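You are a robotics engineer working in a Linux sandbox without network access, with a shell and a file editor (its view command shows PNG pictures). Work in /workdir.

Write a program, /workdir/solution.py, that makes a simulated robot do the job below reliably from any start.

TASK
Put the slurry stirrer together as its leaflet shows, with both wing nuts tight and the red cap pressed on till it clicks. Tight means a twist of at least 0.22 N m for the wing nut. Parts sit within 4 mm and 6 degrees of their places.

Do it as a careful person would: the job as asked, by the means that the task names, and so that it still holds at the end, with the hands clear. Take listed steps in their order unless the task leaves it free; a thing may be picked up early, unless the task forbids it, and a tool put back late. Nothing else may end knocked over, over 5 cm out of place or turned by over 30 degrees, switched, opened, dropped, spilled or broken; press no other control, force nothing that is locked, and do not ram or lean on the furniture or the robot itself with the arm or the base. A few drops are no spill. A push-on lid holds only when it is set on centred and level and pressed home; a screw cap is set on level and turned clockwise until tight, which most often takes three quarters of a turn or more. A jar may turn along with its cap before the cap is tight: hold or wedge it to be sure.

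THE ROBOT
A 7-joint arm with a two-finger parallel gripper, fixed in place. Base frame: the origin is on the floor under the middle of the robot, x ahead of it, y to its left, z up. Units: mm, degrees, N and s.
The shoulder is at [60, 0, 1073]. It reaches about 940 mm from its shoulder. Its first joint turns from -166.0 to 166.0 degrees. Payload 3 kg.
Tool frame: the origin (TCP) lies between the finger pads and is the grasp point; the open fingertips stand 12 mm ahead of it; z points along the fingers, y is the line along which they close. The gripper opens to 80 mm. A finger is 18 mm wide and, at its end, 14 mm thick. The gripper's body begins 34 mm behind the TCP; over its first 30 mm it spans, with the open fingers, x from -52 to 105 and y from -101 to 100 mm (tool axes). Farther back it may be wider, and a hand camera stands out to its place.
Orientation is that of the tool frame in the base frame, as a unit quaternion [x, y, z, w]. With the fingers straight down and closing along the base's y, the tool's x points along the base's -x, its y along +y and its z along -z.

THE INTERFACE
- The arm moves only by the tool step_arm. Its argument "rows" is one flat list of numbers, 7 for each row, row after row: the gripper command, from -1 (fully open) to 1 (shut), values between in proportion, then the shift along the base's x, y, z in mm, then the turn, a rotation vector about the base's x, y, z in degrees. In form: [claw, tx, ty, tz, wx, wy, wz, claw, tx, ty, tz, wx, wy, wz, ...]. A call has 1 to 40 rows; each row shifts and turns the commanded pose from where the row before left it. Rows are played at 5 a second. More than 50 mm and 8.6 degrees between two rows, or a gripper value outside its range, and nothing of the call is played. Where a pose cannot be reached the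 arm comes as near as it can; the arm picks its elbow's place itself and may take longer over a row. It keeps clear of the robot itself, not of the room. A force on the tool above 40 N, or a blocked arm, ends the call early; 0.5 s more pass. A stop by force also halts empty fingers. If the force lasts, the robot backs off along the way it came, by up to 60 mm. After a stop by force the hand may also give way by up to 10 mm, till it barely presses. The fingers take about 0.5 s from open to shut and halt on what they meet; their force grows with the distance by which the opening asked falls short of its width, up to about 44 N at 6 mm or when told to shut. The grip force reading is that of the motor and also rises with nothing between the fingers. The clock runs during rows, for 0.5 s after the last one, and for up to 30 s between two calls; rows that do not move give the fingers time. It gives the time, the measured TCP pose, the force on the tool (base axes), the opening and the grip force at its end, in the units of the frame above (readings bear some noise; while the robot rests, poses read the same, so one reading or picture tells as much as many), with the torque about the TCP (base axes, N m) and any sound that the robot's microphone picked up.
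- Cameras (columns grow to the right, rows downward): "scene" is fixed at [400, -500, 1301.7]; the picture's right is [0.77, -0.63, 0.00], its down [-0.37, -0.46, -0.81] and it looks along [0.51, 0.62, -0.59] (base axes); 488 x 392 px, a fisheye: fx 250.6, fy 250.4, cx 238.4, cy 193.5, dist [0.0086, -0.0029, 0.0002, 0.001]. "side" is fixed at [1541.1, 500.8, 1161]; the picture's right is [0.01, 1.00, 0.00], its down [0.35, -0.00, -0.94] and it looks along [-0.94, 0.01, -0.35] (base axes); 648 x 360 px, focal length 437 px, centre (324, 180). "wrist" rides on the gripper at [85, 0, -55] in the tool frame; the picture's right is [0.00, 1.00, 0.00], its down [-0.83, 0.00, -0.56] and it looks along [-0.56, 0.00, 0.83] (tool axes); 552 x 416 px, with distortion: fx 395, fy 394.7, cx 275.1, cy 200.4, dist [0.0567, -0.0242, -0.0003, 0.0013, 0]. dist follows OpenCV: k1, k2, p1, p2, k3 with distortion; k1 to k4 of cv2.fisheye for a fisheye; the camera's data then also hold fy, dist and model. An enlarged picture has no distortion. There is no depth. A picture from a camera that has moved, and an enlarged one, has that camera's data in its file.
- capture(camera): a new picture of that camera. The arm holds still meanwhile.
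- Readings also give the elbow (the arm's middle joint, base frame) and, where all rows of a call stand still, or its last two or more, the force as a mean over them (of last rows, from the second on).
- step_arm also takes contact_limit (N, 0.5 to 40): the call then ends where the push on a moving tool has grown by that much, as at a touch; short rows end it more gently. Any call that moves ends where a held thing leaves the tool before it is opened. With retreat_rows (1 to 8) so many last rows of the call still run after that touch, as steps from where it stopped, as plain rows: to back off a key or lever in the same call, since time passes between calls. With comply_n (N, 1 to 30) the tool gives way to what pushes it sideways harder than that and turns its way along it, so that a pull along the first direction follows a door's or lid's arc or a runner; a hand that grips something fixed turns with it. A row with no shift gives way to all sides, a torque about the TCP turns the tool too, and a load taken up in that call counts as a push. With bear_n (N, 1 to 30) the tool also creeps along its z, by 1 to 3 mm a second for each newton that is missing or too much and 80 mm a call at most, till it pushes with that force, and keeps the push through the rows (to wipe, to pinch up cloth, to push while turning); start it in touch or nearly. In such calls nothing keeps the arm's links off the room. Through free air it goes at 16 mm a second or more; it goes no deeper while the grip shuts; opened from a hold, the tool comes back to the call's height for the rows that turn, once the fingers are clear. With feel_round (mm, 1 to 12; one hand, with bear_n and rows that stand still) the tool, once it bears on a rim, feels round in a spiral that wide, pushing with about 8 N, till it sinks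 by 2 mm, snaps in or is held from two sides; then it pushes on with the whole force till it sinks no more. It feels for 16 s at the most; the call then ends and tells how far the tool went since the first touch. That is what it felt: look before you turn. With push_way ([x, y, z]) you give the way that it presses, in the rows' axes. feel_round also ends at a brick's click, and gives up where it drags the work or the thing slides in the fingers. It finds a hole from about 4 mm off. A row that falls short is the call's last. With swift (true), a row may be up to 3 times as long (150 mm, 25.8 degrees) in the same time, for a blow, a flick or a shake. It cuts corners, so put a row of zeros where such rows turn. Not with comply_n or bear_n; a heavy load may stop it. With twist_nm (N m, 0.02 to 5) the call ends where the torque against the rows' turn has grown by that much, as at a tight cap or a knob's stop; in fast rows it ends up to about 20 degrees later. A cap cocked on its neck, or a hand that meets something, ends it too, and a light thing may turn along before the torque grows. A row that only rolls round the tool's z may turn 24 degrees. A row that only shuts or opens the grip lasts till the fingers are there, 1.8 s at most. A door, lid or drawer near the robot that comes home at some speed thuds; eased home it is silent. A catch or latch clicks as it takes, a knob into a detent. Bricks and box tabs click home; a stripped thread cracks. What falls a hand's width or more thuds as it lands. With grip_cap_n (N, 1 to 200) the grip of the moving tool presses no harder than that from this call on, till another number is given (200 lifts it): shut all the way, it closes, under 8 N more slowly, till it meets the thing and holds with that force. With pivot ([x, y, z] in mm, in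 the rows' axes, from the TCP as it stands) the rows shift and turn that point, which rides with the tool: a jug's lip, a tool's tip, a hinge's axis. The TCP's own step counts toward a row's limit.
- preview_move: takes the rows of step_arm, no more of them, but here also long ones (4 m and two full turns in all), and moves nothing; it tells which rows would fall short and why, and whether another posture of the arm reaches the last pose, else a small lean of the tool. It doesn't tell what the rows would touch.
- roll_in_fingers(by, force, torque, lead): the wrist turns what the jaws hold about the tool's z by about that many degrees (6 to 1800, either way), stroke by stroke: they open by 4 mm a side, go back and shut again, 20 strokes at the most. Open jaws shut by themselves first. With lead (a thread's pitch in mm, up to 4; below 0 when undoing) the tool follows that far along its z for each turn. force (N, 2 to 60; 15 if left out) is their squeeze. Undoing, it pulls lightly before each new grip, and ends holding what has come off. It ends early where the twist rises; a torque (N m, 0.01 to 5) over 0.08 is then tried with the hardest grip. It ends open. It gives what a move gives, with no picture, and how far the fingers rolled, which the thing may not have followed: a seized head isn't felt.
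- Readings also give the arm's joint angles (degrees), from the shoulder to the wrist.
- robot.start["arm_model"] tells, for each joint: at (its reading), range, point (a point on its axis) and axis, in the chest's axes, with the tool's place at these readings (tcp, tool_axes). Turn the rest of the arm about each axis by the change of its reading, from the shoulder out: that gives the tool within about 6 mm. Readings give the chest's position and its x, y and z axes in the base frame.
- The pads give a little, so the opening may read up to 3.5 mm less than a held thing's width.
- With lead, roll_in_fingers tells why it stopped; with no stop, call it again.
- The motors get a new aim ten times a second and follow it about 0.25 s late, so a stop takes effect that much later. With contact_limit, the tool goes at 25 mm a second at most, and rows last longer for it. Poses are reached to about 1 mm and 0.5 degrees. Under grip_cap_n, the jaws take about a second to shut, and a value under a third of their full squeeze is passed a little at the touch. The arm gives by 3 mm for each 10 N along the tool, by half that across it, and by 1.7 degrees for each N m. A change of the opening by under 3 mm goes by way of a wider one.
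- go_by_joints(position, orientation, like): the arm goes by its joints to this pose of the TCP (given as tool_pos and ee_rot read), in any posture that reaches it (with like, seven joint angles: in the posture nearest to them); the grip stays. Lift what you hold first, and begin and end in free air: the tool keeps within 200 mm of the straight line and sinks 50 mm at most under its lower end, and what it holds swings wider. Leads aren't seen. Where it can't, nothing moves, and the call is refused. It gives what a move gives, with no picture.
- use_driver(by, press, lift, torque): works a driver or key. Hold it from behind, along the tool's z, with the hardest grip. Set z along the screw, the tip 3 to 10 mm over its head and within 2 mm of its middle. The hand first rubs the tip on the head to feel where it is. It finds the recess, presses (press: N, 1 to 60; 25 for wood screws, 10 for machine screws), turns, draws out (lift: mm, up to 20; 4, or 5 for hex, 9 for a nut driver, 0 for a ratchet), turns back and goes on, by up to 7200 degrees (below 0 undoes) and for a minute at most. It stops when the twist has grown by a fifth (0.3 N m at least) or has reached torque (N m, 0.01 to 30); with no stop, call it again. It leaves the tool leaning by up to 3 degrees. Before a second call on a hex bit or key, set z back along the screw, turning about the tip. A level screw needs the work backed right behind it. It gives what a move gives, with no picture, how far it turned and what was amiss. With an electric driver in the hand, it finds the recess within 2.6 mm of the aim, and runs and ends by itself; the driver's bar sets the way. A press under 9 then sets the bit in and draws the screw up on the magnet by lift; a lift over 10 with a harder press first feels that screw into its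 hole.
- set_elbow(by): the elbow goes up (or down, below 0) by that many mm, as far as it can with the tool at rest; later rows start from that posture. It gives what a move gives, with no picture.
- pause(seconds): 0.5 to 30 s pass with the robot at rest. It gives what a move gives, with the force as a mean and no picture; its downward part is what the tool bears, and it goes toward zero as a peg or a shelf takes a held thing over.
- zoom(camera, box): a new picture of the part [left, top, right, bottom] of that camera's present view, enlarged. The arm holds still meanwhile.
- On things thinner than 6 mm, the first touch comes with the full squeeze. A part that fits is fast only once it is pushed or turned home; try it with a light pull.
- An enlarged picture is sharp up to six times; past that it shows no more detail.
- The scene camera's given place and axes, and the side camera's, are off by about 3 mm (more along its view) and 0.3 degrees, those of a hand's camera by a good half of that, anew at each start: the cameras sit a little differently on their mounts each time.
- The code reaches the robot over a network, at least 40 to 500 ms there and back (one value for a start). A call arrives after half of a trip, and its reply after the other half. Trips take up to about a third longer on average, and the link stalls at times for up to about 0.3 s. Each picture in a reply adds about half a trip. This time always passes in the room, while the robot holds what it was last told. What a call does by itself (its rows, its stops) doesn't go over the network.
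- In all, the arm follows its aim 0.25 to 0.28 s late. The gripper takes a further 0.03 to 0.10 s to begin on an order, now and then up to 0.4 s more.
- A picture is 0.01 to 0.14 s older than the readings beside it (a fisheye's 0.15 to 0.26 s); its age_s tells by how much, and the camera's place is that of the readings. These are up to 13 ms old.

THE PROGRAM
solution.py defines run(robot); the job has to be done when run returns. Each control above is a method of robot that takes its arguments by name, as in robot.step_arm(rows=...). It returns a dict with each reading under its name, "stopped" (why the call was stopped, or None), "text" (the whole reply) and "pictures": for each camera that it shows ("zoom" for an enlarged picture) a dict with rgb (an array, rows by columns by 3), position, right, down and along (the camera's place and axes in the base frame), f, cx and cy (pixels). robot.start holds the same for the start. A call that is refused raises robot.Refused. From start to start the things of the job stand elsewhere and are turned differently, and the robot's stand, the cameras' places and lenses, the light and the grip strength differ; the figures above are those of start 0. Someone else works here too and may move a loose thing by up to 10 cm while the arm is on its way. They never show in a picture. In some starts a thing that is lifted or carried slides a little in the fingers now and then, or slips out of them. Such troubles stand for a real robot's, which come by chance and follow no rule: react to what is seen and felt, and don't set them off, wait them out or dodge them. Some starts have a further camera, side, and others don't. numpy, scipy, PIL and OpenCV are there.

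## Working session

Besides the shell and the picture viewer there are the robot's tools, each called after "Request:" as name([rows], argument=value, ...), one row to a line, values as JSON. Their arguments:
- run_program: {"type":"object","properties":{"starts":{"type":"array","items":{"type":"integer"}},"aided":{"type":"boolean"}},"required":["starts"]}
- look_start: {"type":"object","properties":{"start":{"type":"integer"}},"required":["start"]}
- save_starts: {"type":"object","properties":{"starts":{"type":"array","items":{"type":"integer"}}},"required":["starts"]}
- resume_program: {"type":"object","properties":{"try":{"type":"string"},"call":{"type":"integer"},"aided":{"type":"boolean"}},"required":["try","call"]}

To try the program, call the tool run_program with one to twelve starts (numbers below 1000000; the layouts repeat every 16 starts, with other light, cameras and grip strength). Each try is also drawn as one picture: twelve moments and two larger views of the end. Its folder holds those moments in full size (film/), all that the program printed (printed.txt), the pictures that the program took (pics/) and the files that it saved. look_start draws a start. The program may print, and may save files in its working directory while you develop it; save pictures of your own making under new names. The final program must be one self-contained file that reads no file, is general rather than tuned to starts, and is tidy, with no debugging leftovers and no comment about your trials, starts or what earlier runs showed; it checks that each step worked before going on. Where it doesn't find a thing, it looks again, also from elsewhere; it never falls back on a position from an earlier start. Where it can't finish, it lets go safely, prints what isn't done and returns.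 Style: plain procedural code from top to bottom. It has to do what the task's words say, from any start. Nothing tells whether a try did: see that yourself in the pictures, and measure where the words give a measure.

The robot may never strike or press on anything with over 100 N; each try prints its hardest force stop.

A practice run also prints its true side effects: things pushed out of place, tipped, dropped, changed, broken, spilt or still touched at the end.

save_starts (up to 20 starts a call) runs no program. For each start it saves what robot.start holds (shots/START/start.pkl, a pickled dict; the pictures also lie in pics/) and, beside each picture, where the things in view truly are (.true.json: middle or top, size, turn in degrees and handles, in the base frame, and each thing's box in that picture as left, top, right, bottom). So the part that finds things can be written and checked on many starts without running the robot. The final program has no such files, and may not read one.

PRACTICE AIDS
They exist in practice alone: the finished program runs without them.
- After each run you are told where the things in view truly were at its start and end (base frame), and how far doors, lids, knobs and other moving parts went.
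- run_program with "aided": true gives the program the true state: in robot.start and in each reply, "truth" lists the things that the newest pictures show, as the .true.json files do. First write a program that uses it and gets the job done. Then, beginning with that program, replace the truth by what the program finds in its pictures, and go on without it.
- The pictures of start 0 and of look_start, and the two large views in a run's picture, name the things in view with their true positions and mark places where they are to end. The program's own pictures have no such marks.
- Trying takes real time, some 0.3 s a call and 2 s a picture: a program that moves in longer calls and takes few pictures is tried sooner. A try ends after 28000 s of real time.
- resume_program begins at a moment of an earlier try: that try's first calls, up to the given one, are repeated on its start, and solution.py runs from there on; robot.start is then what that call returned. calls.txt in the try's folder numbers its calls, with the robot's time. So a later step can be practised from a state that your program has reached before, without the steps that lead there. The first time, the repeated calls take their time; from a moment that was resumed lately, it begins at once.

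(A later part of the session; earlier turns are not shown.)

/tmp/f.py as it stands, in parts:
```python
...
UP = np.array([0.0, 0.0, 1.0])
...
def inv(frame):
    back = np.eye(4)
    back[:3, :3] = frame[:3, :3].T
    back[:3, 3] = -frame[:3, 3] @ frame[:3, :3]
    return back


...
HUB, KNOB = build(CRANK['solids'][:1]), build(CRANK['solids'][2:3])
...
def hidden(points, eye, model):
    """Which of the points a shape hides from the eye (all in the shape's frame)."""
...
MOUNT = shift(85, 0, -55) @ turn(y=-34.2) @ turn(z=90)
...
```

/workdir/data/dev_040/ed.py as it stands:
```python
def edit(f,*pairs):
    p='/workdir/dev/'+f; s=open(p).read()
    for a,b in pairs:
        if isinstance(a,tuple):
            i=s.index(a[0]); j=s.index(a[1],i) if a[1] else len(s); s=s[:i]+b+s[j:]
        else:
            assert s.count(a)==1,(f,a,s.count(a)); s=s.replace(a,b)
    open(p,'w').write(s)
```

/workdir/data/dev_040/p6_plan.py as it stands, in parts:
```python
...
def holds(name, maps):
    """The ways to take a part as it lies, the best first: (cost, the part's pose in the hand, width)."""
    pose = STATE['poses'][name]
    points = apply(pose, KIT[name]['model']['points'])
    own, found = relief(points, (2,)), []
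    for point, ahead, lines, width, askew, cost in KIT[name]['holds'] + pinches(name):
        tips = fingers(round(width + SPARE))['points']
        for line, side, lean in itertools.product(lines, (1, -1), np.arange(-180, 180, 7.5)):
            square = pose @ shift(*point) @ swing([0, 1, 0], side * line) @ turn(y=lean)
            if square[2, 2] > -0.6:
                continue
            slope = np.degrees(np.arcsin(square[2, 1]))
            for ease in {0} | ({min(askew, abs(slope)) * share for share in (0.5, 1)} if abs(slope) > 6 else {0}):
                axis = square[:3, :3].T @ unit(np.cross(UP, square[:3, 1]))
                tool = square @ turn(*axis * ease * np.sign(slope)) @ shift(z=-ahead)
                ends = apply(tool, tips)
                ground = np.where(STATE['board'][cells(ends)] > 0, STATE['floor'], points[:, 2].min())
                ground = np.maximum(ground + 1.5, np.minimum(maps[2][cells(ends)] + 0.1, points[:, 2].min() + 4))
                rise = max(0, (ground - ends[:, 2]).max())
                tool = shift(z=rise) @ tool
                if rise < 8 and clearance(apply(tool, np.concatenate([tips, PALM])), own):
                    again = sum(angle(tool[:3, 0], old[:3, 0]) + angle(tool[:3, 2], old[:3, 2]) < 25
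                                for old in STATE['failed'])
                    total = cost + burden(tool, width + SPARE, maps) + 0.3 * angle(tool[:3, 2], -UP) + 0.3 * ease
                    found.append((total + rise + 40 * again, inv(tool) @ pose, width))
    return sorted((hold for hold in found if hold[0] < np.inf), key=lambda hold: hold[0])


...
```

```bash
cd /workdir && cat dev/p6_plan.py
```

```text
# ---------------------------------------------------------------- choosing holds and places

SPARE, DOUBTS = 14, (0, 3, 6, 9, 12)


def burden(tool, width, maps):
    """What speaks against a pose of the hand with its jaws that far open: infinite if it cannot be had."""
    hand = body(tool)
    if strain(tool) > 0.97 or hand[:, 2].min() < STATE['floor'] + 3:
        return np.inf
    room, finger_room = clearance(hand, maps), clearance(apply(tool, fingers(round(width))['points']), maps)
    if not room or not finger_room:
        return np.inf
    return 120 / room + 30 / finger_room + 30 * strain(tool)


def pinches(name):
    """Holds of last resort, across a part's middle along any level line that the jaws can span."""
    points, found = KIT[name]['model']['points'], []
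    for line in level(*ANY[:12]) @ STATE['poses'][name][:3, :3]:
        along = (points - points.mean(0)) @ line
        if np.ptp(along) < 55:
            found.append((points.mean(0) + line * (along.min() + along.max()) / 2, 6, [line], np.ptp(along), 0, 120))
    return found


def holds(name, maps):
    """The ways to take a part as it lies, the best first: (cost, the part's pose in the hand, width)."""
    pose = STATE['poses'][name]
    points = apply(pose, KIT[name]['model']['points'])
    own, found = relief(points, (2,)), []
    for point, ahead, lines, width, askew, cost in KIT[name]['holds'] + pinches(name):
        tips = fingers(round(width + SPARE))['points']
        for line, side, lean in itertools.product(lines, (1, -1), np.arange(-180, 180, 7.5)):
            square = pose @ shift(*point) @ swing([0, 1, 0], side * line) @ turn(y=lean)
            if square[2, 2] > -0.6:
                continue
            slope = np.degrees(np.arcsin(square[2, 1]))
            for ease in {0} | ({min(askew, abs(slope)) * share for share in (0.5, 1)} if abs(slope) > 6 else {0}):
                axis = square[:3, :3].T @ unit(np.cross(UP, square[:3, 1]))
                tool = square @ turn(*axis * ease * np.sign(slope)) @ shift(z=-ahead)
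                ends = apply(tool, tips)
                ground = np.where(STATE['board'][cells(ends)] > 0, STATE['floor'], points[:, 2].min())
                ground = np.maximum(ground + 1.5, np.minimum(maps[2][cells(ends)] + 0.1, points[:, 2].min() + 4))
                rise = max(0, (ground - ends[:, 2]).max())
                tool = shift(z=rise) @ tool
                if rise < 8 and clearance(apply(tool, np.concatenate([tips, PALM])), own):
                    again = sum(angle(tool[:3, 0], old[:3, 0]) + angle(tool[:3, 2], old[:3, 2]) < 25
                                for old in STATE['failed'])
                    blind = name == 'crank' and hidden(15.5 * UP[None], (inv(pose) @ tool @ MOUNT)[:3, 3], KNOB)[0]
                    total = cost + burden(tool, width + SPARE, maps) + 0.3 * angle(tool[:3, 2], -UP) + 0.3 * ease
                    found.append((total + rise + 40 * again + 15 * blind, inv(tool) @ pose, width))
    return sorted((hold for hold in found if hold[0] < np.inf), key=lambda hold: hold[0])


def seat_of(name, heading=0, base=None):
    """The pose in which a part is to be let go; base is the pose of the part that it goes on."""
    under, tip, depth, _ = KIT[name]['seat']
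    base = STATE['poses'][under] if base is None else base
    return shift(*(apply(base, tip) - depth * UP)) @ turn(z=bearing(base[:3, 0]) + heading)


def best_seat(name, grip, width, maps):
    """The cost of putting a part on with this grip, and the best heading for it."""
    lean = angle(grip[:3, 2], -UP)
    options = [(np.inf, 0)]
    if lean < (9 if 'nut' in name else 26):
        for heading in KIT[name]['seat'][3]:
            tools = [seat_of(name, heading - a) @ inv(grip) for a in (range(0, 181, 45) if 'nut' in name else [0])]
            if 'nut' not in name or 75 < roll(tools[0]) <= 105:
                cost = max(burden(tool, width + SPARE, maps) for tool in tools)
                options.append((cost + 0.3 * lean + 0.01 * abs(roll(tools[0])), heading))
    return min(options)


def free_spots(maps):
    """The spots on the board with the most room round them, and how much that is."""
    room = CELL * cv2.distanceTransform(np.uint8(maps[2] < STATE['floor']), cv2.DIST_L2, 5)
    room, spots = np.float32(np.minimum(room, STATE['board'] + 10) * (STATE['board'] > 25)), []
    room = np.minimum(room, 0.5 * room + cv2.GaussianBlur(room, (0, 0), 60 / CELL))
    while len(spots) < 8 and room.max() > 30:
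        row, column = np.unravel_index(room.argmax(), room.shape)
        spots.append((middles([row, column]), room.max()))
        cv2.circle(room, (int(column), int(row)), round(70 / CELL), 0, -1)
    return spots


@functools.cache
def tumbles(name):
    """Directions of a part that may point up as it is let go, and for each how badly it then comes to rest."""
    points = KIT[name]['model']['points']
    corners = points[ConvexHull(points).vertices] - points.mean(0)
    tilts = np.radians(np.arange(8, 180, 8))
    ups = starts = np.r_[[UP], lathe(zip(np.sin(tilts), np.cos(tilts)), sides=24).reshape(-1, 3)]
    for _ in range(150):
        lowest = corners[(ups @ corners.T).argmin(1)]
        ups = unit(ups + 0.02 * unit(lowest - ups * (lowest * ups).sum(1, keepdims=True)))
    tilt, fall = np.degrees(np.arccos(np.clip([ups[:, 2], (ups * starts).sum(1)], -1, 1)))
    near = starts @ starts.T > 0.97
    return starts, 1.5 * near @ tilt / near.sum(1) + 0.8 * fall


def rests_for(name, grip, width):
    """The few best poses, over the origin, in which a part can be let go from a grip; each with its cost."""
    model, tips, found = KIT[name]['model'], apply(inv(grip), fingers(round(width + SPARE))['points']), []
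    ups, costs = tumbles(name)
    leans = np.degrees(np.arccos(np.clip(-ups @ grip[2, :3], -1, 1)))
    drops = np.maximum((ups @ model['points'][::5].T).min(1) - (ups @ tips.T).min(1), 0)
    costs = costs + 0.3 * leans + 5 * drops + sum(30 * (ups @ up > 0.95) for up in STATE['tried'])
    for index in np.argsort(costs):
        if leans[index] < 54 and drops[index] < 8 and all(pose[2, :3] @ ups[index] < 0.97 for _, pose in found):
            found.append((costs[index], laid(model, ups[index])))
            if len(found) == 5:
                break
    return found


def best_rest(name, grip, width, maps, spots, bound=400):
    """The cost of setting a part down with this grip so that it ends as upright as can be, and the pose for that.

    There is no pose if it would cost more than bound.
    """
    best, points = (bound, None), KIT[name]['model']['points'][::9]
    picked = STATE['tool'] if STATE['held'] else STATE['taken'] @ inv(grip)
    for rest_cost, pose in rests_for(name, grip, width):
        for heading in range(0, 360, 30) if rest_cost + 20 < best[0] else ():
            twist = abs(wrap(attitude(turn(z=heading) @ pose @ inv(grip))[2] - attitude(picked)[2]))
            for spot, _ in spots:
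                goal = shift(*spot) @ turn(z=heading) @ pose
                cost = rest_cost + 0.04 * (np.linalg.norm((spot - picked[:3, 3])[:2]) + twist)
                if pose[2, 2] < 0.5:
                    cost += 0.2 * angle(goal[:2, 2], (SHOULDER - spot)[:2])
                if cost + 12 < best[0] and STATE['board'][cells(apply(goal, points))].min() > 8:
                    cost += 400 / max(clearance(apply(goal, points), maps), 0.1)
                    cost += burden(goal @ inv(grip), width + SPARE, maps) if cost < best[0] else 0
                    best = min(best, (cost, goal), key=lambda option: option[0])
    return best


def plans(name, maps):
    """Holds with which a part can be put on or else be set down better, the best first: (cost, grip, width, goal)."""
    options, spots = [], free_spots(maps)
    for cost, grip, width in holds(name, maps):
        onward, heading = best_seat(name, grip, width, maps)
        if onward < np.inf:
            options.append((cost + onward, grip, width, seat_of(name, heading)))
        else:
            bound = sorted([option[0] for option in options] + [500] * 4)[3] - cost - 30
            onward, goal = best_rest(name, grip, width, maps, spots, bound) if bound > 20 else (0, None)
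            options += [] if goal is None else [(cost + onward + 30, grip, width, goal)]
        if sum(option[0] < cost + 8 for option in options) > 8:
            break
    return sorted(options, key=lambda option: option[0])[:15]


def choose_hold(name):
    """The part's pose in the hand and its width there, for the best hold that the arm reaches; None if there is none.

    Edges are mapped a little too wide, so where room is short the nearest clutter is taken to be that much farther.
    """
    pose = STATE['poses'][name]
    STATE['taken'] = pose
    offsets = (STATE['clutter'] - pose[:3, 3]) * [1, 1, 0]
    away = unit(offsets[np.linalg.norm(offsets, axis=1) < 90].sum(0))
    options = []
    unwind()
    for doubt in DOUBTS:
        options += [(cost + 12 * doubt, *plan) for cost, *plan in plans(name, obstacles(name, doubt * away))]
        options.sort(key=lambda option: option[0])
        while options and (options[0][0] < 150 + 12 * doubt or doubt == DOUBTS[-1]):
            total = options[0][0]  # DEV
            _, grip, width, goal = options.pop(0)
            if in_reach(pose @ inv(grip), goal @ inv(grip)):
                print(name, 'hold', width, inv(grip)[:3, 3].round(), 'cost', total, 'doubt', doubt, 'pick', attitude(pose @ inv(grip)).round(), 'place', attitude(goal @ inv(grip)).round(), 'at', apply(inv(STATE['poses']['stand']), goal[:3, 3]).round(), 'tilt', round(angle(goal[:3, 2], UP)))  # DEV
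                STATE['goal'] = goal  # DEV
                return grip, width
    return None


def choose_drag(name):
    """A pose of the shut fingers behind a part, or else pressed on its top, and a stroke that takes it to more room."""
    maps, points = obstacles(name), apply(STATE['poses'][name], KIT[name]['model']['points'])
    own, middle, options = relief(points, (2,)), points.mean(0), []

    def room(stroke):
        inside = STATE['board'][cells(points + stroke)]
        return (sum(np.sqrt(clearance(points + share * stroke, maps)) for share in (0.25, 0.5, 0.75, 1))
                + 0.2 * np.minimum(inside, 30).mean()) * (np.median(inside) > 10)

    stroke = max(60 * np.array(level(*ANY)), key=room)
    offsets = [0.6 * (point - middle) - back * stroke for point in points[::len(points) // 30] for back in (0, 0.45)]
    for offset, heading, pitch in itertools.product(offsets, ANY[::2], (-30, 0, 30)):
        tool = shift(*middle + offset) @ turn(z=heading) @ DOWN @ turn(y=pitch) @ shift(9 * np.sign(pitch), 0, -12)
        tips = apply(tool, fingers(0)['points'])
        here, ahead = ((own[2][cells(tips + share * stroke)] - tips[:, 2]).max() for share in (0, 0.35))
        rise = max(here + 1, STATE['floor'] + 3 - tips[:, 2].min())
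        catch = np.clip(ahead - rise, 0, 25)
        tool = shift(z=rise if catch > 6 else here - 6) @ tool
        cost = max(burden(shift(*share * stroke) @ tool, 0, maps) for share in (0, 1))
        if cost < np.inf and (catch > 6 or rise < here + 2) and clearance(apply(tool, PALM), own):
            options.append((cost - 3 * catch + 0.5 * abs(np.cross(offset, unit(stroke))[2]) + 0.2 * abs(pitch), tool))
    for _, tool in sorted(options, key=lambda option: option[0])[:10]:
        if room(stroke) > 8 and in_reach(tool, shift(*stroke) @ tool):
            return tool, stroke
    raise Trouble('there is no room to take hold of it')
```

```bash
cd /workdir && cat dev/p7_job.py
```

```text
# ---------------------------------------------------------------- taking, carrying and putting on

PITCH, TIGHT, BAR_TOP = 1.25, 0.33, 111.0
NOISE = np.array([0.6, 0.6, 0.6, 0.06, 0.06, 0.06])
SEARCH = [np.zeros(3)] + [apply(turn(z=a), [r, 0, 0]) for r in (1.6, 3.2) for a in (0, 180, 60, 240, 120, 300)]


def measure(name, start, views, spread, axes):
    """Fits a part near a pose. The bar's long edges fit anywhere along it, so its holes and ends have to fit too."""
    pose, score = refine(KIT[name]['model'], start, views, spread, [name], axes)
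    if name == 'bar':
        score = min(score, 1.5 * refine(BAR_MARKS, pose, views, [0.3] * 6, [name], first_reach=4)[1])
    return pose, score


def track(name, starts, views, spread, axes=np.eye(4), slid=()):
    """Finds a part near the first of some poses; if it isn't clearly there, then near the others too.

    The poses in slid are only tried where the picture makes them likely.
    """
    first = measure(name, starts[0], views, spread, axes)
    if first[1] > 0.52:
        return first
    others = starts[1:] + slide_to_match(name, KIT[name]['model'], [*starts, *slid], views[0])[:4]
    best = max((measure(name, start, views, spread, axes) for start in others), default=first, key=lambda item: item[1])
    return best if best[1] > first[1] + 0.04 else first


def check_grip():
    """Measures how the held part sits in the fingers; tells how far its axis has moved there."""
    name, grip = STATE['held'], STATE['grip']
    view = look(apply(STATE['tool'] @ grip, KIT[name]['model']['points']), 6)
    slips = [shift(z=down) for down in (0, 5, 10, 16, 22, 28)]
    slips += [shift(z=5) @ turn(*change) @ shift(z=-5) for sign in (1, -1) for change in sign * np.array(
        [(0, a, 0) for a in (4, 8, 12, 18, 25)] + [(12, 0, 0), (0, 0, 12)])]
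    pose, score = track(name, [view['tool'] @ slip @ grip for slip in slips], [view], (3, 2, 3, 3, 8, 5), view['tool'])
    print(name, 'in hand', difference(inv(view['tool']) @ pose, grip), 'score', score)  # DEV
    if score < 0.25:
        raise Trouble('it does not sit in the fingers as it should')
    STATE['grip'] = inv(view['tool']) @ pose
    return np.linalg.norm(apply(STATE['grip'] - grip, [0 * UP, 50 * UP]), axis=1).max()


def last_look(name):
    """Measures a part once more before it is grasped."""
    pose = STATE['poses'][name]
    seen, score = track(name, [pose], [look(apply(pose, KIT[name]['model']['points']))], (5, 5, 1, 2, 2, 5))
    print(name, 'before the grasp', difference(seen, pose), 'score', score)  # DEV
    moved = np.abs(difference(seen, pose)).max()
    if moved > 8 or score < 0.3 + 0.02 * max(moved - 2, 0):
        raise Trouble('it is no longer where it was')
    STATE['poses'][name] = seen


def reach_for(name, grip, width):
    """Brings the open jaws round a part, after a last look from just above, or from aside if it is hidden there."""
    pose = STATE['poses'][name]
    middle, above = apply(pose, KIT[name]['model']['points'].mean(0)), shift(z=55) @ pose @ inv(grip)
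    aside = screened(middle, above @ MOUNT, relief(STATE['clutter'])) and go_and_face(middle, 220)
    if aside:
        last_look(name)
    STATE['failed'].append(pose @ inv(grip))
    jaws(width + SPARE)
    travel(above)
    if not aside:
        last_look(name)
    tool = turn(z=difference(STATE['poses'][name], pose)[5]) @ above
    tool[:3, 3] = apply(STATE['poses'][name], inv(grip)[:3, 3])
    settle(shift(z=55) @ tool, 0.8)
    if np.abs(difference(shift(z=55) @ tool, STATE['tool'])).max() > 3:
        print('   off by', difference(shift(z=55) @ tool, STATE['tool']), STATE['reply']['joint angles'])  # DEV
        raise Trouble('the arm does not reach it this way')
    lower_to(tool, 5, 8)
    print(name, 'reached, off by', difference(STATE['tool'], tool), STATE['reply']['ft_force'])  # DEV


def lift():
    """Lifts the held part; a small one is carried on, as low as it can be, to an open spot of the board."""
    maps, start, options = obstacles(), shift(z=30) @ STATE['tool'], []
    for spot, room in free_spots(maps) if radius_of(KIT[STATE['held']]['model']) < 60 else []:
        there = turn(z=wrap(bearing(spot - SHOULDER) - bearing(start[:3, 3] - SHOULDER))) @ start
        there[:2, 3] = spot[:2]
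        if strain(there) < max(0.7, strain(start)):
            ends = crossing([there], maps)
            way, aside = np.linalg.norm((there - start)[:2, 3]), abs(apply(inv(STATE['poses']['stand']), spot)[1])
            options.append((ends[0][2, 3] + 0.1 * way + 0.4 * aside - 1.5 * room, ends))
    move(*min(options, key=lambda option: option[0], default=(0, [start]))[1])


def drag_clear(name):
    """Pushes or drags a part out of a tight place with the shut fingers."""
    tool, stroke = choose_drag(name)
    jaws()
    travel(shift(z=30) @ tool)
    settle(shift(z=30) @ tool, 0.8)
    feel_to(tool, 5)
    print(name, 'drag', apply(inv(STATE['poses']['stand']), STATE['tool'][:3, 3]).round(), attitude(tool).round(), (stroke @ STATE['poses']['stand'][:3, :3]).round(), STATE['reply']['ft_force'])  # DEV
    feel_to(shift(*stroke) @ STATE['tool'], 12)
    print(name, 'dragged', apply(inv(STATE['poses']['stand']), STATE['tool'][:3, 3]).round(), STATE['reply']['ft_force'])  # DEV
    move(shift(z=60) @ STATE['tool'])


def take(name):
    """Picks a part up, closing on it gently at first."""
    hold = choose_hold(name)
    if hold is None:
        drag_clear(name)
        raise Trouble('it lay too tight to be grasped, and was dragged aside')
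    grip, width = hold
    reach_for(name, grip, width)
    tips = apply(STATE['tool'], fingers(round(width))['points'])
    lowest = apply(STATE['poses'][name], KIT[name]['model']['points'])[:, 2].min()
    if tips[:, 2].min() < lowest + 2.2 and not STATE['reply']['stopped']:
        feel_to(shift(z=-4) @ STATE['tool'], 2)
    reading = jaws(squeeze=14)
    print(name, 'grasp width', reading, 'of', width, 'force', STATE['reply']['gripper_force'], STATE['reply']['ft_force'])  # DEV
    if reading > width - 5:
        reading = jaws()
    if not EMPTY < reading < width + 4:
        raise Trouble('the fingers did not close on it')
    STATE['failed'].pop()
    grip = inv(STATE['tool']) @ STATE['poses'].pop(name)
    if abs(grip[1, 2]) < 0.5:
        grip = shift(z=5) @ swing(grip[:3, 2], grip[:3, 2] * [1, 0, 1]) @ shift(z=-5) @ grip
    STATE.update(held=name, grip=grip)
    if reading < width - 5:
        raise Trouble('it turned as the fingers closed')
    lift()
    print(name, 'lifted', STATE['reply']['grip_width'], STATE['reply']['gripper_force'], 'to', apply(inv(STATE['poses']['stand']), STATE['tool'][:3, 3]).round())  # DEV
    if not screened(STATE['tool'][:3, 3], STATE['tool'] @ MOUNT, relief(STATE['clutter'])):
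        check_grip()


def let_go():
    """Opens the jaws a little and lifts the hand clear."""
    name, STATE['held'] = STATE['held'], None
    if name:
        STATE['poses'][name] = STATE['tool'] @ STATE['grip']
    jaws(STATE['reply']['grip_width'] + SPARE)
    move(shift(z=60) @ STATE['tool'])


def set_down():
    """Stands the held part on a free, flat spot where nothing has barred the way, or else back where it was taken."""
    name, grip, maps = STATE['held'], STATE['grip'], obstacles()
    spots = [spot for spot in free_spots(maps) if all(np.linalg.norm(spot[0] - old) > 60 for old in STATE['barred'])]
    goal = best_rest(name, grip, STATE['reply']['grip_width'], maps, spots)[1]
    print(name, 'to be set down; planned', goal is not None)  # DEV
    goal = STATE['taken'] if goal is None else goal
    if angle(goal[:3, 2], UP) > 20:
        STATE['tried'].append(goal[2, :3])
    STATE['barred'].append(np.r_[goal[:2, 3], STATE['floor']])
    travel(shift(z=30) @ goal @ inv(grip))
    STATE['barred'].pop()
    feel_to(shift(z=-20) @ goal @ inv(grip), 3)
    print(name, 'set down; up', goal[2, :3], 'lowest', apply(STATE['tool'] @ grip, KIT[name]['model']['points'])[:, 2].min() - STATE['floor'])  # DEV
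    let_go()


def approach(name, goal):
    """Turns the held part like its goal and carries it round the stirrer, low, to the side from which it goes in."""
    stand = STATE['poses']['stand']
    start, end = (apply(inv(stand), pose[:3, 3]) for pose in (STATE['tool'], goal))
    first = wrap(bearing(start) + 90)
    last = KIT[name].get('entry', first)
    arc = np.linspace((np.linalg.norm(start[:2]), first), (140, last), 1 + int(np.ceil(abs(last - first) / 30)))
    places = [apply(turn(z=heading), [0, -radius, start[2]]) for radius, heading in arc]
    route = [pose for pose in (shift(*stand[:3, :3] @ (place - end)) @ goal for place in places) if strain(pose) < 0.7]
    if route and np.linalg.norm((start - end)[:2]) > 60:
        move(*crossing(route, obstacles()))


def aim(name):
    """Hovers over a part's seat and measures the grip and, if it is in sight, the seat.

    The bar would hide its studs, and hovers beside them. Gives the hand's pose for the seated part.
    """
    under, tip, depth, _ = KIT[name]['seat']
    model, base = KIT[under]['model'], STATE['poses'][under]
    aside = -50 * base[:3, 1] * (name == 'bar')
    for _ in range(3):
        cost, heading = best_seat(name, STATE['grip'], STATE['reply']['grip_width'], obstacles())
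        if cost == np.inf:
            break
        hover = shift(*aside + (depth + 25) * UP) @ seat_of(name, heading) @ inv(STATE['grip'])
        approach(name, hover)
        travel(hover)
        if check_grip() > 3:
            continue
        view = look(apply(base, model['points'] if name in ORDER[:3] else [tip, np.subtract(tip, 25 * UP)]), 15)
        count = len(visible_edges(model, inv(camera_of(view)) @ base, view, 5, screens_of(view, [under]))[0])  # DEV
        if len(visible_edges(model, inv(camera_of(view)) @ base, view, 5, screens_of(view, [under]))[0]) > 70:
            seen, score = refine(model, base, [view], (2, 2, 0.3, 0.1, 0.1, 1), [under], first_reach=40)
            print(name, 'base', under, difference(seat_of(name, heading, seen), seat_of(name, heading)), count, 'score', score)  # DEV
            if score < 0.2:
                raise Trouble(f'the {under} is no longer where it was')
            base = seen
        return seat_of(name, heading, base) @ inv(STATE['grip'])
    raise Trouble('it has shifted in the fingers')


def start_thread():
    """Turns the held nut half round on its stud; tells whether the thread then holds against a light pull."""
    pivot = (STATE['tool'] @ STATE['grip'] - STATE['tool'])[:3, 3].tolist()
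    play([[0, 0, -1.5, 0, 0, 0]])
    print('thread push', STATE['reply']['ft_force'])  # DEV
    play([[0, 0, -PITCH / 48, 0, 0, -7.5]] * 24, pivot=pivot, twist_nm=0.25)
    print('thread turned', STATE['reply']['ft_force'], STATE['reply']['ft_torque'])  # DEV
    play([[0, 0, 2, 0, 0, 0]] * 2)
    pull = -note(STATE['robot'].pause(seconds=1))['mean force'][2]
    print('thread pull', -pull)  # DEV
    play([[0, 0, -2.5, 0, 0, 0]])
    return pull > 1.5


def feel_in(name, tool):
    """Lowers the hand to a pose, feeling for the way in where the held part catches; tells whether it got there."""
    depth = KIT[name]['seat'][2]
    settle(shift(z=depth + 6) @ tool, 0.3)
    for offset in SEARCH:
        goal = shift(*offset) @ tool
        if offset.any():
            move(shift(z=STATE['tool'][2, 3] + 3 - goal[2, 3]) @ goal)
        short = feel_to(shift(z=-7) @ goal) - 7
        print(name, 'insert', offset[:2], 'short', short, 'off', difference(STATE['tool'], tool), STATE['reply']['ft_force'])  # DEV
        if not STATE['reply']['stopped'] or short < -4:
            break
        if short < (5 if depth > 20 else 3):
            return True
    return False


def load_after(step):
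    """Makes a step; gives the force and the torque on the hand once it rests."""
    reply = play([step, STILL, STILL, STILL])
    if reply['stopped']:
        raise Trouble('a move was cut short: ' + reply['stopped'])
    return np.r_[reply['mean force'], reply['ft_torque']]


def ease_in(tool):
    """Presses the held bar down its studs by small steps, giving way to what pushes it aside or turns it.

    Tells whether the hand got to its pose with neither end of the bar caught.
    """
    settle(shift(z=48) @ tool, 0.8)
    if feel_to(shift(z=26) @ tool, 4) > 4:
        return False
    settle(shift(z=25) @ tool, 0.3)
    free, load = load_after(STILL), np.zeros(6)
    for _ in range(24):
        short, tipped = STATE['tool'][2, 3] - tool[2, 3], abs(load[3:] @ tool[:3, 1]) > 0.12
        print('bar ease', round(short, 1), difference(STATE['tool'], tool)[[0, 1, 5]], load)  # DEV
        if short < -2 or (short < 4 and load[2] > 1.5) or (short < 13 and tipped):
            return short < 4
        load = load_after([*0.25 * load[:2], (-1.5 if short > 17 else -3) * (load[2] < 6), 0, 0, 2.5 * load[5]]) - free
        load -= np.clip(load, -NOISE, NOISE)
    return False


def centre(name):
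    """Brings a part that has gone on to the middle of its play; the crank, and the paddle with it, in line too."""
    stand, pose = STATE['poses']['stand'], STATE['tool'] @ STATE['grip']
    step = np.r_[(apply(stand, PLACES[name]) - seat_of(name)[:3, 3])[:2], np.zeros(4)]
    if name == 'crank':
        step[5] = -bearing((inv(stand) @ pose)[:3, 0])
        STATE['seats']['paddle'] = STATE['seats']['paddle'] @ turn(z=step[5])
    count = 1 + int(abs(step[5]) / 5)
    play([step / count] * count, pivot=(pose - STATE['tool'])[:3, 3].tolist())


def insert(name):
    """Puts the held part on its seat; a nut is started on its thread."""
    for _ in range(3):
        tool = aim(name)
        if ease_in(tool) if name == 'bar' else feel_in(name, tool):
            centre(name)
            if 'nut' not in name or start_thread():
                return
        rise = KIT[name]['seat'][2] + 20 + tool[2, 3] - STATE['tool'][2, 3]
        if feel_to(shift(z=rise) @ STATE['tool'], 12) < -5:
            break
    raise Trouble('it does not go on')


def tighten():
    """Turns the held nut on by small steps; tells whether it came to resist steadily with more than is asked for."""
    torques = []
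    while len(torques) < 28 and roll(STATE['tool']) > -140 and sum(torques[-4:]) < 4 * TIGHT:
        torques.append(play([[0, 0, 0, 0, 0, -3], STILL, STILL])['ft_torque'][2])
    print('   tighten', np.array(torques), STATE['reply']['grip_width'], STATE['reply']['ft_force'])  # DEV
    return sum(torques[-4:]) >= 4 * TIGHT


def run_down(name):
    """Screws a started nut down by half turns until it is tight, holding its hub so that the pads drive its wings."""
    nut = STATE['poses'][name]
    nut = STATE['poses'][name] = shift(*nut[:3, 3]) @ turn(z=bearing(nut[:3, 0]))
    over = STATE['floor'] + BAR_TOP + 17 - nut[2, 3]
    grips = [inv(turn(z=heading) @ shift(z=over) @ DOWN) for heading in (0, 180)]
    reach_for(name, min(grips, key=lambda grip: abs(roll(nut @ inv(grip)) - 50)), 42)
    for _ in range(18):
        if not 14 < jaws() < 22:
            raise Trouble('the fingers lost the nut')
        rows = int(np.ceil((roll(STATE['tool']) + 90) / 22.5))
        stopped = play([[0, 0, 0, 0, 0, -(roll(STATE['tool']) + 90) / rows]] * rows, twist_nm=0.13)['stopped']
        print('stroke w', STATE['reply']['grip_width'], apply(inv(STATE['poses']['stand']), STATE['tool'][:3, 3]), STATE['reply']['ft_force'], STATE['reply']['ft_torque'])  # DEV
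        if stopped and tighten():
            STATE['poses'][name] = STATE['tool'] @ shift(z=17) @ DOWN @ turn(z=35)
            return
        jaws(42 + SPARE)
        if roll(STATE['tool']) < -30:
            play([[0, 0, 0, 0, 0, 22.5]] * 8)
    raise Trouble('it does not get tight')


def clicked():
    return 'snap' in STATE['heard'] or 'click' in STATE['heard']


def press_cap():
    """Presses the held cap down until it has clicked."""
    pushed = 0
    while not clicked():
        if pushed > 20 or STATE['reply']['ft_force'][2] > 28:
            play([[0, 0, pushed, 0, 0, 0]])
            raise Trouble('it did not click')
        pushed += 1.5
        play([[0, 0, -1.5, 0, 0, 0], STILL])
    play([[0, 0, -2, 0, 0, 0], STILL])
    print('cap pressed', pushed, STATE['reply']['ft_force'])  # DEV
    play([[0, 0, pushed + 2, 0, 0, 0]])


# ---------------------------------------------------------------- checking, and the job as a whole

PLACES = {'bowl': (0, 0, 11.8), 'paddle': (0, 0, 15.5), 'bar': (0, 0, POST_TOP), 'first nut': (-POST_X, 0, BAR_TOP),
          'second nut': (POST_X, 0, BAR_TOP), 'crank': (0, 0, 113.5), 'cap': (0, 0, 129.5)}


def in_place(name, higher=0):
    """Whether a part sits where the leaflet has it, or up to so much higher."""
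    if name not in STATE['poses']:
        return False
    pose = inv(STATE['poses']['stand']) @ STATE['poses'][name]
    offset = pose[:3, 3] - PLACES[name]
    return np.linalg.norm(offset - np.clip(offset[2], 0, higher) * UP) < 3.5 and angle(pose[:3, 2], UP) < 5.5


def inspect(name):
    """Looks over the stirrer from two sides and measures its parts anew, the named one too if it is on its seat."""
    stand, views, near = STATE['poses']['stand'], [], []
    pose = STATE['poses'].setdefault(name, seat_of(name))
    for side in (1, -1):
        other = camera_of(views[0])[:3, 2] if views else None
        if go_and_face(apply(stand, 70 * UP), 320, stand[:3, :3] @ [0.35 * side, 0.6, -1], other=other):
            views.append(look(apply(stand, STAND['points']), 20))
            near.append(look(apply(pose, KIT[name]['model']['points']), 15))
    seen, score = refine(STAND, stand, views, (5, 5, 0.1, 0.01, 0.01, 3), ['stand'])
    print('stand', difference(seen, stand), 'score', score)  # DEV
    if score < 0.3:
        del STATE['poses'][name]
        find_stand()
        raise Trouble('the stand has moved')
    put_stand(seen)
    for part in STATE['seats']:
        found, score = refine(KIT[part]['model'], STATE['poses'][part], views, (2, 2, 0.5, 1, 1, 3), [part])
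        print('   ', part, difference(found, STATE['poses'][part]), 'score', score)  # DEV
        if score > 0.3:
            STATE['poses'][part], STATE['seats'][part] = found, inv(seen) @ found
    rises = (0, 3.5, 7) if 'nut' in name else (0,)
    starts = [pose] + [shift(*apply(seen, PLACES[name] + rise * UP) - pose[:3, 3]) @ pose for rise in rises]
    turned = [start @ turn(z=heading) for start in starts for heading in range(10, 360, 10)]
    pose, score = track(name, starts, near, (3, 3, 3, 4, 4, 6), slid=turned)
    print(name, 'inspected at', apply(inv(seen), pose[:3, 3]), 'tilt', angle(pose[:3, 2], UP), 'yaw', bearing((inv(seen) @ pose)[:3, 0]), 'score', score)  # DEV
    STATE['poses'][name] = pose
    if score < 0.36:
        del STATE['poses'][name]


def put_on(name):
    """Does the next thing that a part needs; tells whether it is then in its place, and fast if it has to be."""
    if name not in STATE['poses']:
        survey([name])
    if name not in STATE['poses']:
        raise Trouble('it is nowhere to be seen')
    if 'nut' in name and in_place(name, 9):
        run_down(name)
        let_go()
        inspect(name)
        return in_place(name) and STATE['poses'][name][2, 3] < STATE['floor'] + BAR_TOP + 2
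    if in_place(name) and (name != 'cap' or clicked()):
        return True
    STATE['heard'] = ''
    take(name)
    if best_seat(name, STATE['grip'], STATE['reply']['grip_width'], obstacles())[0] == np.inf:
        set_down()
        find(name, [apply(STATE['poses'].pop(name), KIT[name]['model']['points']).mean(0)])
        return False
    insert(name)
    if name == 'cap':
        press_cap()
    let_go()
    inspect(name)
    return 'nut' not in name and in_place(name)


def free_hand():
    """Sets down what the hand holds, unless that is stuck fast, and lifts the hand clear."""
    if STATE['held'] and feel_to(shift(z=45) @ STATE['tool'], 6) > -5:
        set_down()
    else:
        let_go()


def persist(step, what):
    """Repeats a step until it tells that it worked; the step learns whether the last try ended in trouble."""
    troubles, troubled = [], False
    for _ in range(24):
        try:
            if step(troubled):
                return
            troubled = False
        except (Trouble, STATE['robot'].Refused) as trouble:
            print(f'The {what}: {trouble}.')
            troubles, troubled = [*troubles, str(trouble)], True
            if troubles[-6:] == [str(trouble)] * 6:
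                break
    raise Trouble(f'the {what} could not be dealt with')


def get_ready(_):
    find_stand()
    calibrate()
    survey(ORDER)
    return True


def fit_part(name, troubled):
    if troubled:
        free_hand()
        STATE['poses'].pop(name, None)
        inspect(name)
    if not put_on(name):
        return False
    seat = inv(STATE['poses']['stand']) @ STATE['poses'][name]
    yaw = bearing(seat[:3, 0])
    STATE['seats'][name] = seat @ turn(z={'bowl': -yaw, 'paddle': wrap(yaw, 90) - yaw}.get(name, 0))
    put_stand(STATE['poses']['stand'])
    STATE.update(failed=[], tried=[], barred=[])
    print('DONE', name)  # DEV
    return True


def run(robot):
    STATE.update(robot=robot, mount=MOUNT, bias=np.zeros(6), gains=NEUTRAL, claw=-1.0, held=None, poses={}, seats={},
                 clutter=np.zeros((0, 3)), floor=TABLE_GUESS, board=np.zeros((CELLS, CELLS)), failed=[], tried=[],
                 barred=[], heard='', overrun=0)
    note(robot.start)
    try:
        persist(get_ready, 'stand')
        for name in ORDER:
            persist(functools.partial(fit_part, name), name)
    except Trouble as trouble:
        print(f'Stopping: {trouble}.')
        for release in (free_hand, let_go):
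            with contextlib.suppress(Trouble, robot.Refused):
                release()
    missing = [name for name in ORDER if name not in STATE['seats'] or not in_place(name)]
    print('Not done: ' + ', '.join(missing) if missing else 'The stirrer is put together.')
```

```bash
cd /workdir && python3 - <<'E'
exec(open('dev/ed.py').read())
edit('p6_plan.py',("""                    blind = name == 'crank' and hidden(15.5 * UP[None], (inv(pose) @ tool @ MOUNT)[:3, 3], KNOB)[0]
""",""),("total + rise + 40 * again + 15 * blind,","total + rise + 40 * again,"))
E
python3 dev/mkfinal.py; cat dev/x_drop.py; cat dev/x_run.py; cat dev/mk.sh; ls runs | tail -30
```

```text
/workdir/solution.py 1558 lines

# ---- development only: lets go of parts at random, to exercise the recovery
import random
DROP={'left':None,'last':None,'done':{}}
_step=Logged.step_arm
def _dropping(s,**k):
    name=STATE['held']
    if name!=DROP['last']:
        DROP.update(last=name,left=None)
        if name and random.random()<DROP_P.get(name,0) and DROP['done'].get(name,0)<2: DROP['left']=random.randint(1,DROP_ROWS.get(name,45))
    n=len(k['rows'])//7
    if name and DROP['left'] is not None and 'contact_limit' not in k and 'pivot' not in k and n>2:
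        if DROP['left']>=n: DROP['left']-=n
        else:
            n=min(max(DROP['left'],1),33); DROP['left']=None; DROP['done'][name]=DROP['done'].get(name,0)+1
            r=np.reshape(k['rows'],(-1,7)).copy(); w=1-(STATE['reply']['grip_width']+8)/40
            r=np.r_[r[:n+1],np.zeros((6,7))]; r[n:n+4,0]=w; r[n+4:,0]=1
            out=_step(s,rows=[float(x) for x in r.ravel()]); print('FORCED DROP',name,apply(inv(STATE['poses']['stand']),out['tool_pos']).round(),out['grip_width']); return out
    return _step(s,**k)
Logged.step_arm=_dropping
DROP_P={'bowl':0.4,'paddle':0.5,'bar':0.4,'first nut':0.4,'second nut':0.4,'crank':0.5,'cap':0.5}
DROP_ROWS={'bowl':14,'paddle':20,'bar':18,'crank':30,'cap':30,'first nut':35,'second nut':35}

_run=run
def run(robot):
    try: _run(Logged(robot))
    finally:
        for t in STATE.get('reply',{}).get('truth') or []: print(t)
        dump()
#!/bin/sh
# builds solution.py for development: dev/mk.sh [extra files]
cd /workdir; cat dev/p1_geom.py dev/p2_kit.py dev/p3_fit.py dev/p4_arm.py dev/p5_find.py $(ls dev/p6_*.py dev/p7_*.py 2>/dev/null) dev/x_log.py "$@" > solution.py; python3 -c "exec(open('solution.py').read())"
040_start201
040_start202
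040_start203
040_start204
040_start205
040_start206
040_start207
040_start208
040_start209
040_start210
040_start211
041_start205
041_start210
042_start205
043_start205
044_start205
045_start205
046_start205
046_start209
046_start212
046_start213
046_start214
046_start215
046_start216
046_start219
046_start220
046_start222
046_start223
046_start224
047_start223
```

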